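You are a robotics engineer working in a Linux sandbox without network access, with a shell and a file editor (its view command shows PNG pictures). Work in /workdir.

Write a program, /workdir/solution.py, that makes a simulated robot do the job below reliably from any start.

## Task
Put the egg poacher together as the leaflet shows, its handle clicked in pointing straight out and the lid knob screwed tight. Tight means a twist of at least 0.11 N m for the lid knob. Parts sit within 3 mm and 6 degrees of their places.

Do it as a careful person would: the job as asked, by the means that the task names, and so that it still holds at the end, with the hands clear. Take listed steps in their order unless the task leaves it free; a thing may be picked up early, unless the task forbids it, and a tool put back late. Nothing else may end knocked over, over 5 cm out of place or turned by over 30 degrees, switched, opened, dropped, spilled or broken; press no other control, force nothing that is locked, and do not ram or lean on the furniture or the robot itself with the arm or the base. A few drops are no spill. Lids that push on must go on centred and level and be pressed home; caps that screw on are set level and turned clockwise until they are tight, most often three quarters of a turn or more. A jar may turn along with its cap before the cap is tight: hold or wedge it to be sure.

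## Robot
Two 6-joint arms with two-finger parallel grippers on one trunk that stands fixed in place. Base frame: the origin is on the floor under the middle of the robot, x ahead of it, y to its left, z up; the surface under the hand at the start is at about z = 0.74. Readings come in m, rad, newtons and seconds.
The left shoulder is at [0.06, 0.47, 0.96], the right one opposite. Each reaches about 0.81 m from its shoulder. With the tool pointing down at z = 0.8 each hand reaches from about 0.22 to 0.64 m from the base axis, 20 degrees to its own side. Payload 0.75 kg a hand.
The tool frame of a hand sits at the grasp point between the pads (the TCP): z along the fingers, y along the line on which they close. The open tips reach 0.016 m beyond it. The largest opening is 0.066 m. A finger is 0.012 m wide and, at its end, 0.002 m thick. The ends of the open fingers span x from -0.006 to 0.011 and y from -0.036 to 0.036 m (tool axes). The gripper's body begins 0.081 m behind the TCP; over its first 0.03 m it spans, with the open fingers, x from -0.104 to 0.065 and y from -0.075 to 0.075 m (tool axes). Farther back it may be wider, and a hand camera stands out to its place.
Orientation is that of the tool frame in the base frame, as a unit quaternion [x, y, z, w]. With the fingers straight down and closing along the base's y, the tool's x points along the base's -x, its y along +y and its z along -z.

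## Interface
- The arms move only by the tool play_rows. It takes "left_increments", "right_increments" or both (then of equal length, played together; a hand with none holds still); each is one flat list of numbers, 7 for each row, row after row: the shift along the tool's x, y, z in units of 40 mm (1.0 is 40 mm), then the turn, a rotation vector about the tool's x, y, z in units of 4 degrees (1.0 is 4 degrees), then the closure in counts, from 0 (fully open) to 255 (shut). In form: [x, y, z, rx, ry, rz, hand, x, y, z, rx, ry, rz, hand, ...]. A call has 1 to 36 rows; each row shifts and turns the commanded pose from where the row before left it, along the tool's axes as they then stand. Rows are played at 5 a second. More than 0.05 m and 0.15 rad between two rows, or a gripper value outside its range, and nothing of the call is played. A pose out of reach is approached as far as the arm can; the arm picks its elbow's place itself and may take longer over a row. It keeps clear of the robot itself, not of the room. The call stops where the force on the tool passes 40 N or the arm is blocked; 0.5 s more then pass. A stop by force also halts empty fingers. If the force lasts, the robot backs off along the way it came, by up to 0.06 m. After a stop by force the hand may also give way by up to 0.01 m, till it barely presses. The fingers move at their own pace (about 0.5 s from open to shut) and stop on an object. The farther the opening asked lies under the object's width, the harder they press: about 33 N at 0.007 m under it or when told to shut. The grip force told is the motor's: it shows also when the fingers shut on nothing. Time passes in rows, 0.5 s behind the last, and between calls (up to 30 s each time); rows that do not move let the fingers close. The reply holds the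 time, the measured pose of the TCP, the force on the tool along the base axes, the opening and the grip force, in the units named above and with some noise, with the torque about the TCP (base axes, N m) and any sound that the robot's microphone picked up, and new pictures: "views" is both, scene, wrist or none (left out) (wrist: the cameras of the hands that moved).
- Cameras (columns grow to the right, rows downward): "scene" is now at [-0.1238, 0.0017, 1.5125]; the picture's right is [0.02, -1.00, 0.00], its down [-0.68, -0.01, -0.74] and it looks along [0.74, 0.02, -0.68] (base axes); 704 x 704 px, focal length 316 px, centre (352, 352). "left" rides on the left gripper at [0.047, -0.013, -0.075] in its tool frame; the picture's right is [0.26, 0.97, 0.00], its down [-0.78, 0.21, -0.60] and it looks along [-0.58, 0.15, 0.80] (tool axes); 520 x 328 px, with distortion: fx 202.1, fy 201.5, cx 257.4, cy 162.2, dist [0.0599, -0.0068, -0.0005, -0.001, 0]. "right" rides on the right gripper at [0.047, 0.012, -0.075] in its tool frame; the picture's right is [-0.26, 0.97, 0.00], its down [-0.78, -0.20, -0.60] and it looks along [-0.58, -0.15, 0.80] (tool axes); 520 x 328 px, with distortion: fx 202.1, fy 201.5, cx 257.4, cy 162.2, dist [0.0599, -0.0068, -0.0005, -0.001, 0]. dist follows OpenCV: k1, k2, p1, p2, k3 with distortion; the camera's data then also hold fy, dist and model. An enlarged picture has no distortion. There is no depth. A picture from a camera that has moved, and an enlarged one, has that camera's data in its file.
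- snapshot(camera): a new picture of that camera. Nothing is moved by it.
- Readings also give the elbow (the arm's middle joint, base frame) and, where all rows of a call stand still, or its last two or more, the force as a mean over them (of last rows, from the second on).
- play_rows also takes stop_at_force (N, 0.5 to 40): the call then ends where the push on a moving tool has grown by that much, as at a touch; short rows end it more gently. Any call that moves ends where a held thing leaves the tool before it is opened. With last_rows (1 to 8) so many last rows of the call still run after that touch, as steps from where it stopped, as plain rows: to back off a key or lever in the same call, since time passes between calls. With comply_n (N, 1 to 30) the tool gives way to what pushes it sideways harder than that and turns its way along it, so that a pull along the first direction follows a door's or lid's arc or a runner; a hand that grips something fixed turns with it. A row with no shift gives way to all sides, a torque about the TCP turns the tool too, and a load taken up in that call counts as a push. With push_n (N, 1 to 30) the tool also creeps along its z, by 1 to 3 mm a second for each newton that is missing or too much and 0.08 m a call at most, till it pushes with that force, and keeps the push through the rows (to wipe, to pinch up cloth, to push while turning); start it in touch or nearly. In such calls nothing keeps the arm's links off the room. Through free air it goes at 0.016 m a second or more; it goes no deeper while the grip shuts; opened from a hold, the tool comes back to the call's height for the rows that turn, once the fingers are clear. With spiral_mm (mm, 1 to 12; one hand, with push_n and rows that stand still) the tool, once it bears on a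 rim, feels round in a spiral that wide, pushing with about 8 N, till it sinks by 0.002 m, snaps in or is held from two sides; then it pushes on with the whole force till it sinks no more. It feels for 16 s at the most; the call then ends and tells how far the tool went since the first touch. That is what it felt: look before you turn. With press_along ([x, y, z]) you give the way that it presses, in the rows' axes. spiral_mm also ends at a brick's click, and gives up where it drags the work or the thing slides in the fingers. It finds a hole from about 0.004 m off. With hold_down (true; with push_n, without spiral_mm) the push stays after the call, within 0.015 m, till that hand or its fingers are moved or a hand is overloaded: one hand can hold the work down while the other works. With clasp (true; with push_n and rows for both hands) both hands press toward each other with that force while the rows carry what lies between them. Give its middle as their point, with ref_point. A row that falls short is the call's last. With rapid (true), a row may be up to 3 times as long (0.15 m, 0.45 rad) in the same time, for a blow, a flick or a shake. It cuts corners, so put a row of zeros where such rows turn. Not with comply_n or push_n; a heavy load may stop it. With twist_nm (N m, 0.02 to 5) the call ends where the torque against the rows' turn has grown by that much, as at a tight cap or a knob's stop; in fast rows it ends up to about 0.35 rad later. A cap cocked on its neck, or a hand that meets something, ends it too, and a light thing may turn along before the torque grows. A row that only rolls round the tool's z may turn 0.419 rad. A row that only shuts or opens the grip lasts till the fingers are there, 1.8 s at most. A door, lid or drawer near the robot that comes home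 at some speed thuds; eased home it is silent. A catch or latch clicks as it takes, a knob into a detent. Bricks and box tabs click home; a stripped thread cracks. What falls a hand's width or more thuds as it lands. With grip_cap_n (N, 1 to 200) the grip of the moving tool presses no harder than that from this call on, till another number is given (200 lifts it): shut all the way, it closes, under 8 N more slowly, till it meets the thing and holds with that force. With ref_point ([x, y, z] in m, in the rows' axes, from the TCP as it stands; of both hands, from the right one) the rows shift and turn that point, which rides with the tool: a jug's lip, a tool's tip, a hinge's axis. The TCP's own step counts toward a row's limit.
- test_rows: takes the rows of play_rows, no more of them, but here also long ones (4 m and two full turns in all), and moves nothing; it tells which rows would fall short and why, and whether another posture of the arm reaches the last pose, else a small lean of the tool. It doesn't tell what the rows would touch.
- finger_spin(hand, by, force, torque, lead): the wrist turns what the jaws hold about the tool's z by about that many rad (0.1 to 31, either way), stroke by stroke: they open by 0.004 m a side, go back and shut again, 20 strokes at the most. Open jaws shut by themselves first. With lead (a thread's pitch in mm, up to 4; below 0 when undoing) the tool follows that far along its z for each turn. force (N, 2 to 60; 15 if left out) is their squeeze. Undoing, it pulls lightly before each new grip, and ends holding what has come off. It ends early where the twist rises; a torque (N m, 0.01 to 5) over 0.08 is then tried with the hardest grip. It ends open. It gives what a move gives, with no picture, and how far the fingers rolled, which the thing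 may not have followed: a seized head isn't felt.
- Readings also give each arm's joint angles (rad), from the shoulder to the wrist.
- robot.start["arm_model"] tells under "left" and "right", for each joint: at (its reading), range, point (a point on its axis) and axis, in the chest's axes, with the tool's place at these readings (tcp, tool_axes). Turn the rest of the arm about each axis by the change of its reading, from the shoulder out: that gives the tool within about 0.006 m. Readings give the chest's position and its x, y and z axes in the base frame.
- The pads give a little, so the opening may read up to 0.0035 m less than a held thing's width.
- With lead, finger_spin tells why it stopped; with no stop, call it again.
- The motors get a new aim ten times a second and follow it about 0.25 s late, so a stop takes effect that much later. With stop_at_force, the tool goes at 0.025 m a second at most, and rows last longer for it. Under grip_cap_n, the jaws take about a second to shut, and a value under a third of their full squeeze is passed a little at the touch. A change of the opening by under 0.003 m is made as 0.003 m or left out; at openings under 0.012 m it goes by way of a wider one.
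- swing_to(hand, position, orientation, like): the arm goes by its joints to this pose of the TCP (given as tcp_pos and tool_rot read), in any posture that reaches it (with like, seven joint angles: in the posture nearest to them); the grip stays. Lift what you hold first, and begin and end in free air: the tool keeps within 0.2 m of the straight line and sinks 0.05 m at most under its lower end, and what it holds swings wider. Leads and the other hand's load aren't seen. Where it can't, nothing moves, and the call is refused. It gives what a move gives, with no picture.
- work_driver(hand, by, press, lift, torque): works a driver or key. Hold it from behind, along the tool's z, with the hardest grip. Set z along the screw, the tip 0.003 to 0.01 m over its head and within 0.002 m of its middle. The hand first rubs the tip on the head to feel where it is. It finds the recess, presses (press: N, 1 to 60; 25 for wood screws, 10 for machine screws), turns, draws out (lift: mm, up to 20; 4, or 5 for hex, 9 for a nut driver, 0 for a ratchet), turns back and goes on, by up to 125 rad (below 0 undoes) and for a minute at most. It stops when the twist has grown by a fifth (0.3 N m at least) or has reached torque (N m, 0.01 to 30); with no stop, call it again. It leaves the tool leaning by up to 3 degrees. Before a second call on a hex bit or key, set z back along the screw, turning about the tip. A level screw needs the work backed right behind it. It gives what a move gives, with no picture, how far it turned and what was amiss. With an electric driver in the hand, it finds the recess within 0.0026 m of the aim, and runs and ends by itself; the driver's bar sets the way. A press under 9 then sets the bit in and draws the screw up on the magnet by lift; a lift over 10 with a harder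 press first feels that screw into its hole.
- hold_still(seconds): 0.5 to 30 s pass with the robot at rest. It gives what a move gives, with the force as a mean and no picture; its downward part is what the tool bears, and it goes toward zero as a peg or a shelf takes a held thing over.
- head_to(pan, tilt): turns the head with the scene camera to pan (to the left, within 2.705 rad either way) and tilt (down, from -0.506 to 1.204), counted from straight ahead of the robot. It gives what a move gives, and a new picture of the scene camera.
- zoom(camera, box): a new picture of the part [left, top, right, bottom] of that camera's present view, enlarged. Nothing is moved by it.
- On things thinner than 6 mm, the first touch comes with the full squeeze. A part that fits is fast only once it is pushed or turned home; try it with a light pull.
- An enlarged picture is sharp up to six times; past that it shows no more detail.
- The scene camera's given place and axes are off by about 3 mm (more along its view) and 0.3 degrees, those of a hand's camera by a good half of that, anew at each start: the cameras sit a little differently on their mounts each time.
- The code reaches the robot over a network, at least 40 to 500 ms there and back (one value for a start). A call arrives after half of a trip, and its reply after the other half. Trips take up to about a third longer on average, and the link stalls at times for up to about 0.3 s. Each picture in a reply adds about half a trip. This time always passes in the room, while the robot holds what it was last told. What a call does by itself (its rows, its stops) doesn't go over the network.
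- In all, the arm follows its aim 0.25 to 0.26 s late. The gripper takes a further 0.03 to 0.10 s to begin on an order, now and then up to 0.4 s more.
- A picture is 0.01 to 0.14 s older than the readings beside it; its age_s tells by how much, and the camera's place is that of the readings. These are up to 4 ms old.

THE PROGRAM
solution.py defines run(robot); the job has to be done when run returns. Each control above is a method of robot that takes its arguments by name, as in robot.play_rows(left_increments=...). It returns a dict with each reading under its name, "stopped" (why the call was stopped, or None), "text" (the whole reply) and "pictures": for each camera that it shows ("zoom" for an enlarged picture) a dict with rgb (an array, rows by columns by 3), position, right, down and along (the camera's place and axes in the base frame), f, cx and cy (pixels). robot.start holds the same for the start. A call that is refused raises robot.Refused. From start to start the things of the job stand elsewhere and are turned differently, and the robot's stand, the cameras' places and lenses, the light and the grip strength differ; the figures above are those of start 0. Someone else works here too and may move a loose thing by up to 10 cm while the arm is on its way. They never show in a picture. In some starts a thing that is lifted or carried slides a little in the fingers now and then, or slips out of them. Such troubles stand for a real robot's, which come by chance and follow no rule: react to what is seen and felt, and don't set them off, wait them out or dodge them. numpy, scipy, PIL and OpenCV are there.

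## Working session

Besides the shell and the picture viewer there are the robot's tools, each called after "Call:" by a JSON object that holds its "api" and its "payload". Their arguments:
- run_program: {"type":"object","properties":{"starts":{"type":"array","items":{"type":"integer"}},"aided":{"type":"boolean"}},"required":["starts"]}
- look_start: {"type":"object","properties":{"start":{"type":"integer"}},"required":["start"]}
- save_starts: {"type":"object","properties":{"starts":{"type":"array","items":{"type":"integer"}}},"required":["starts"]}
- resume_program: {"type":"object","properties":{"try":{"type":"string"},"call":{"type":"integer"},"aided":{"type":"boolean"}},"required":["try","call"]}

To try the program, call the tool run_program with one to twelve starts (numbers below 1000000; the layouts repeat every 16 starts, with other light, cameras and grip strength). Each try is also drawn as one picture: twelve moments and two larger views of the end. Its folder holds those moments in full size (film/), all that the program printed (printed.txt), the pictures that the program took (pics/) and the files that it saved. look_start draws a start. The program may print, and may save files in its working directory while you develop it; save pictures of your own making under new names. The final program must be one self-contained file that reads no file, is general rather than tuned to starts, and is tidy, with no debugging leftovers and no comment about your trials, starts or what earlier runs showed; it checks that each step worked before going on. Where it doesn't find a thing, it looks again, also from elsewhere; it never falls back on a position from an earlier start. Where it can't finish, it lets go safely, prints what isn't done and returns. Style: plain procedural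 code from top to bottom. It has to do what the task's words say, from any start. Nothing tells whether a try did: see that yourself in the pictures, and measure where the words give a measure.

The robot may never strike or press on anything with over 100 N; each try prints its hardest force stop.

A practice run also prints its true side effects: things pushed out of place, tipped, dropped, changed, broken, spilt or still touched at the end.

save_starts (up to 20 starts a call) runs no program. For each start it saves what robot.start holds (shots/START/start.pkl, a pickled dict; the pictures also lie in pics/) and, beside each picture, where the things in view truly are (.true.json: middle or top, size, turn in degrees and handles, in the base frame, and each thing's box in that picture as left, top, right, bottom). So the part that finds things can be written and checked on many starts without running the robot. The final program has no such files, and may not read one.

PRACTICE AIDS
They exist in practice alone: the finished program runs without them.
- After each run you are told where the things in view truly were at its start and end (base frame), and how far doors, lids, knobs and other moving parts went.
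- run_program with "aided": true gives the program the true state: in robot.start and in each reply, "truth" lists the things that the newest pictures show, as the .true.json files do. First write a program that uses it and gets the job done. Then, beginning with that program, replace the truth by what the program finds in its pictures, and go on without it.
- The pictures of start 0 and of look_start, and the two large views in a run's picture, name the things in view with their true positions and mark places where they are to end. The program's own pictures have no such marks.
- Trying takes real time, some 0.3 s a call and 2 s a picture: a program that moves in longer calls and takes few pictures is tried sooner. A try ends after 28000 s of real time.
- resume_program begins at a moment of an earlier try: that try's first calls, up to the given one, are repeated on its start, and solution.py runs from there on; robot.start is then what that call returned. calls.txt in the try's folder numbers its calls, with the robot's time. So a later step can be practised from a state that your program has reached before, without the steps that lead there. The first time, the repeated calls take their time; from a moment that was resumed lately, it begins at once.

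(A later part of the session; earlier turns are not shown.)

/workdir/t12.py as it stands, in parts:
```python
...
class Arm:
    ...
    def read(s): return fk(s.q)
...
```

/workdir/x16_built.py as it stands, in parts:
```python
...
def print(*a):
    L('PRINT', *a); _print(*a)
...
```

View /workdir/runs/056_start104/film.png

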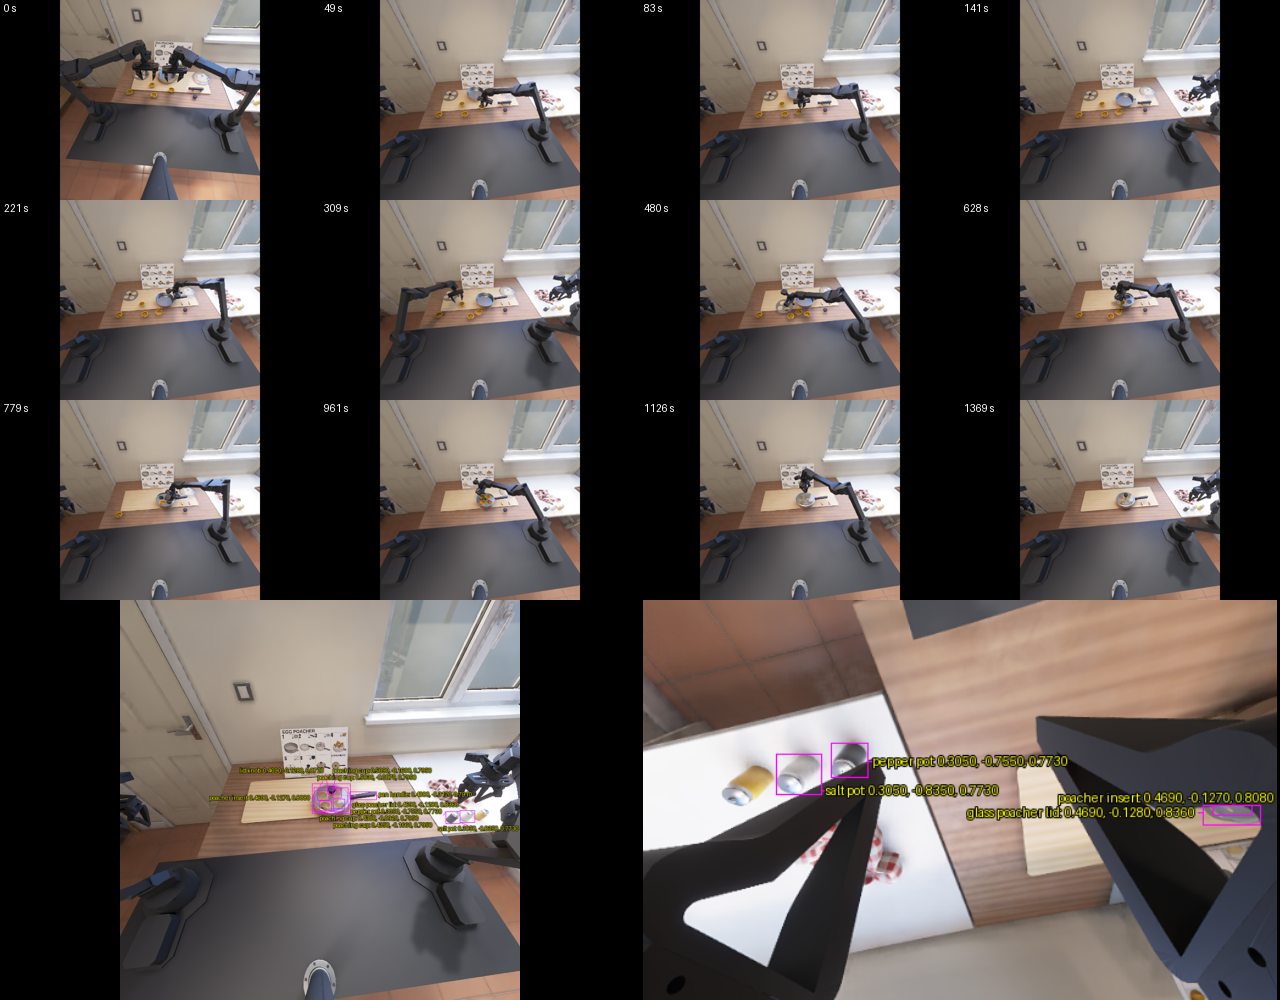

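View /workdir/runs/056_start114/film.png

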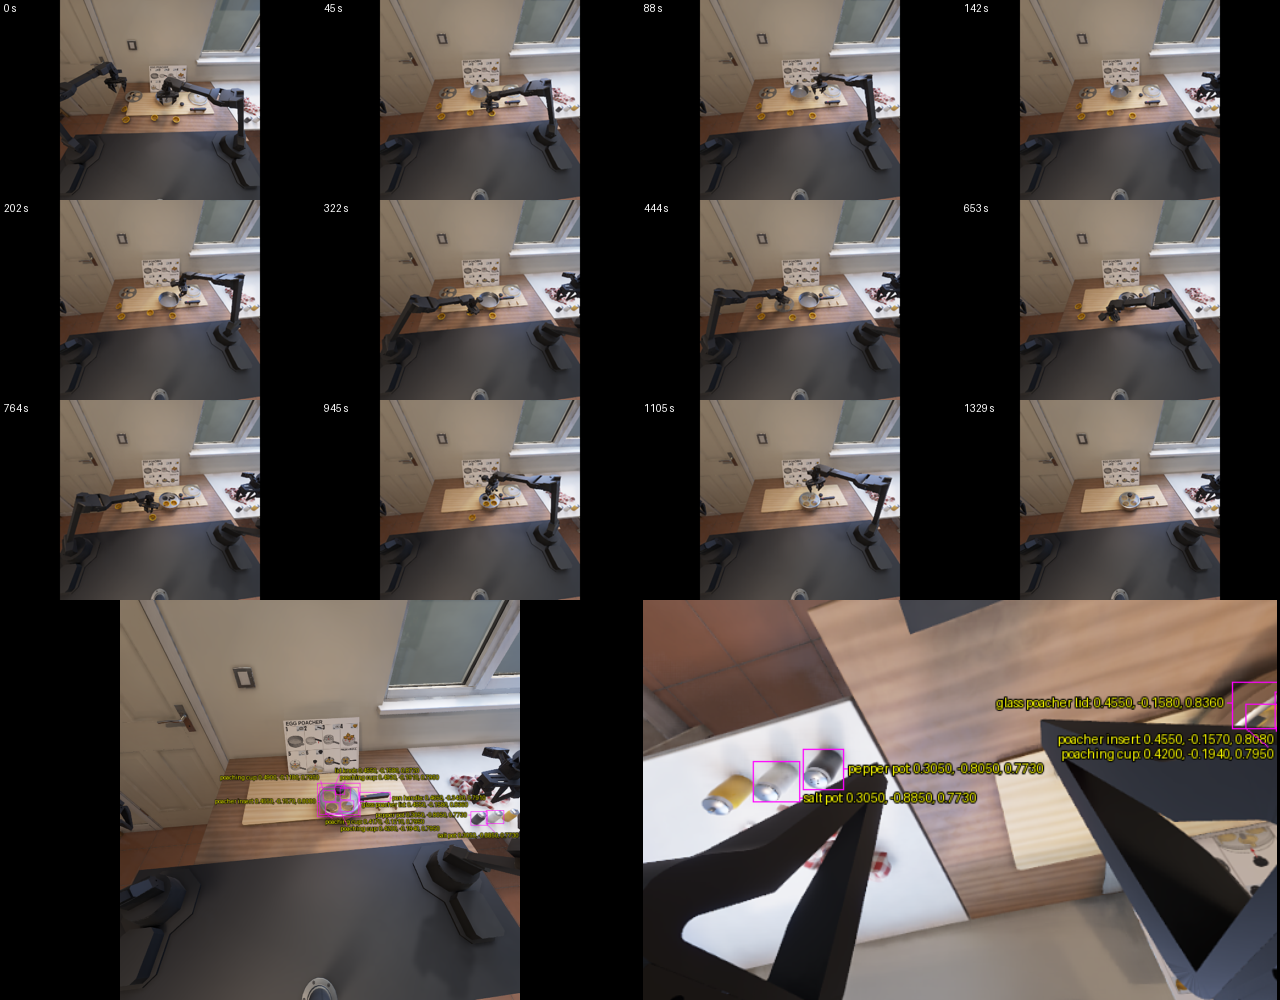

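```bash
cd /workdir && cmp solution.py runs/056_start115/solution.py && echo "same as the file that ran"; grep -n "^import\|^from\|open(\|pickle\|truth\|imwrite\|print(" solution.py; awk 'length>120' solution.py | wc -l; python3 -c "import ast;ast.parse(open('solution.py').read());print('parses')"
```

```text
same as the file that ran
7:from contextlib import suppress
8:from types import SimpleNamespace
10:import cv2
11:import numpy as np
12:from scipy.spatial.transform import Rotation
1565:            print("While clearing the hands:", mishap)
1592:            print("Mishap:", mishap)
1602:    print("Not done: " + "; ".join(undone) if undone else "The egg poacher is put together.")
0
parses
```

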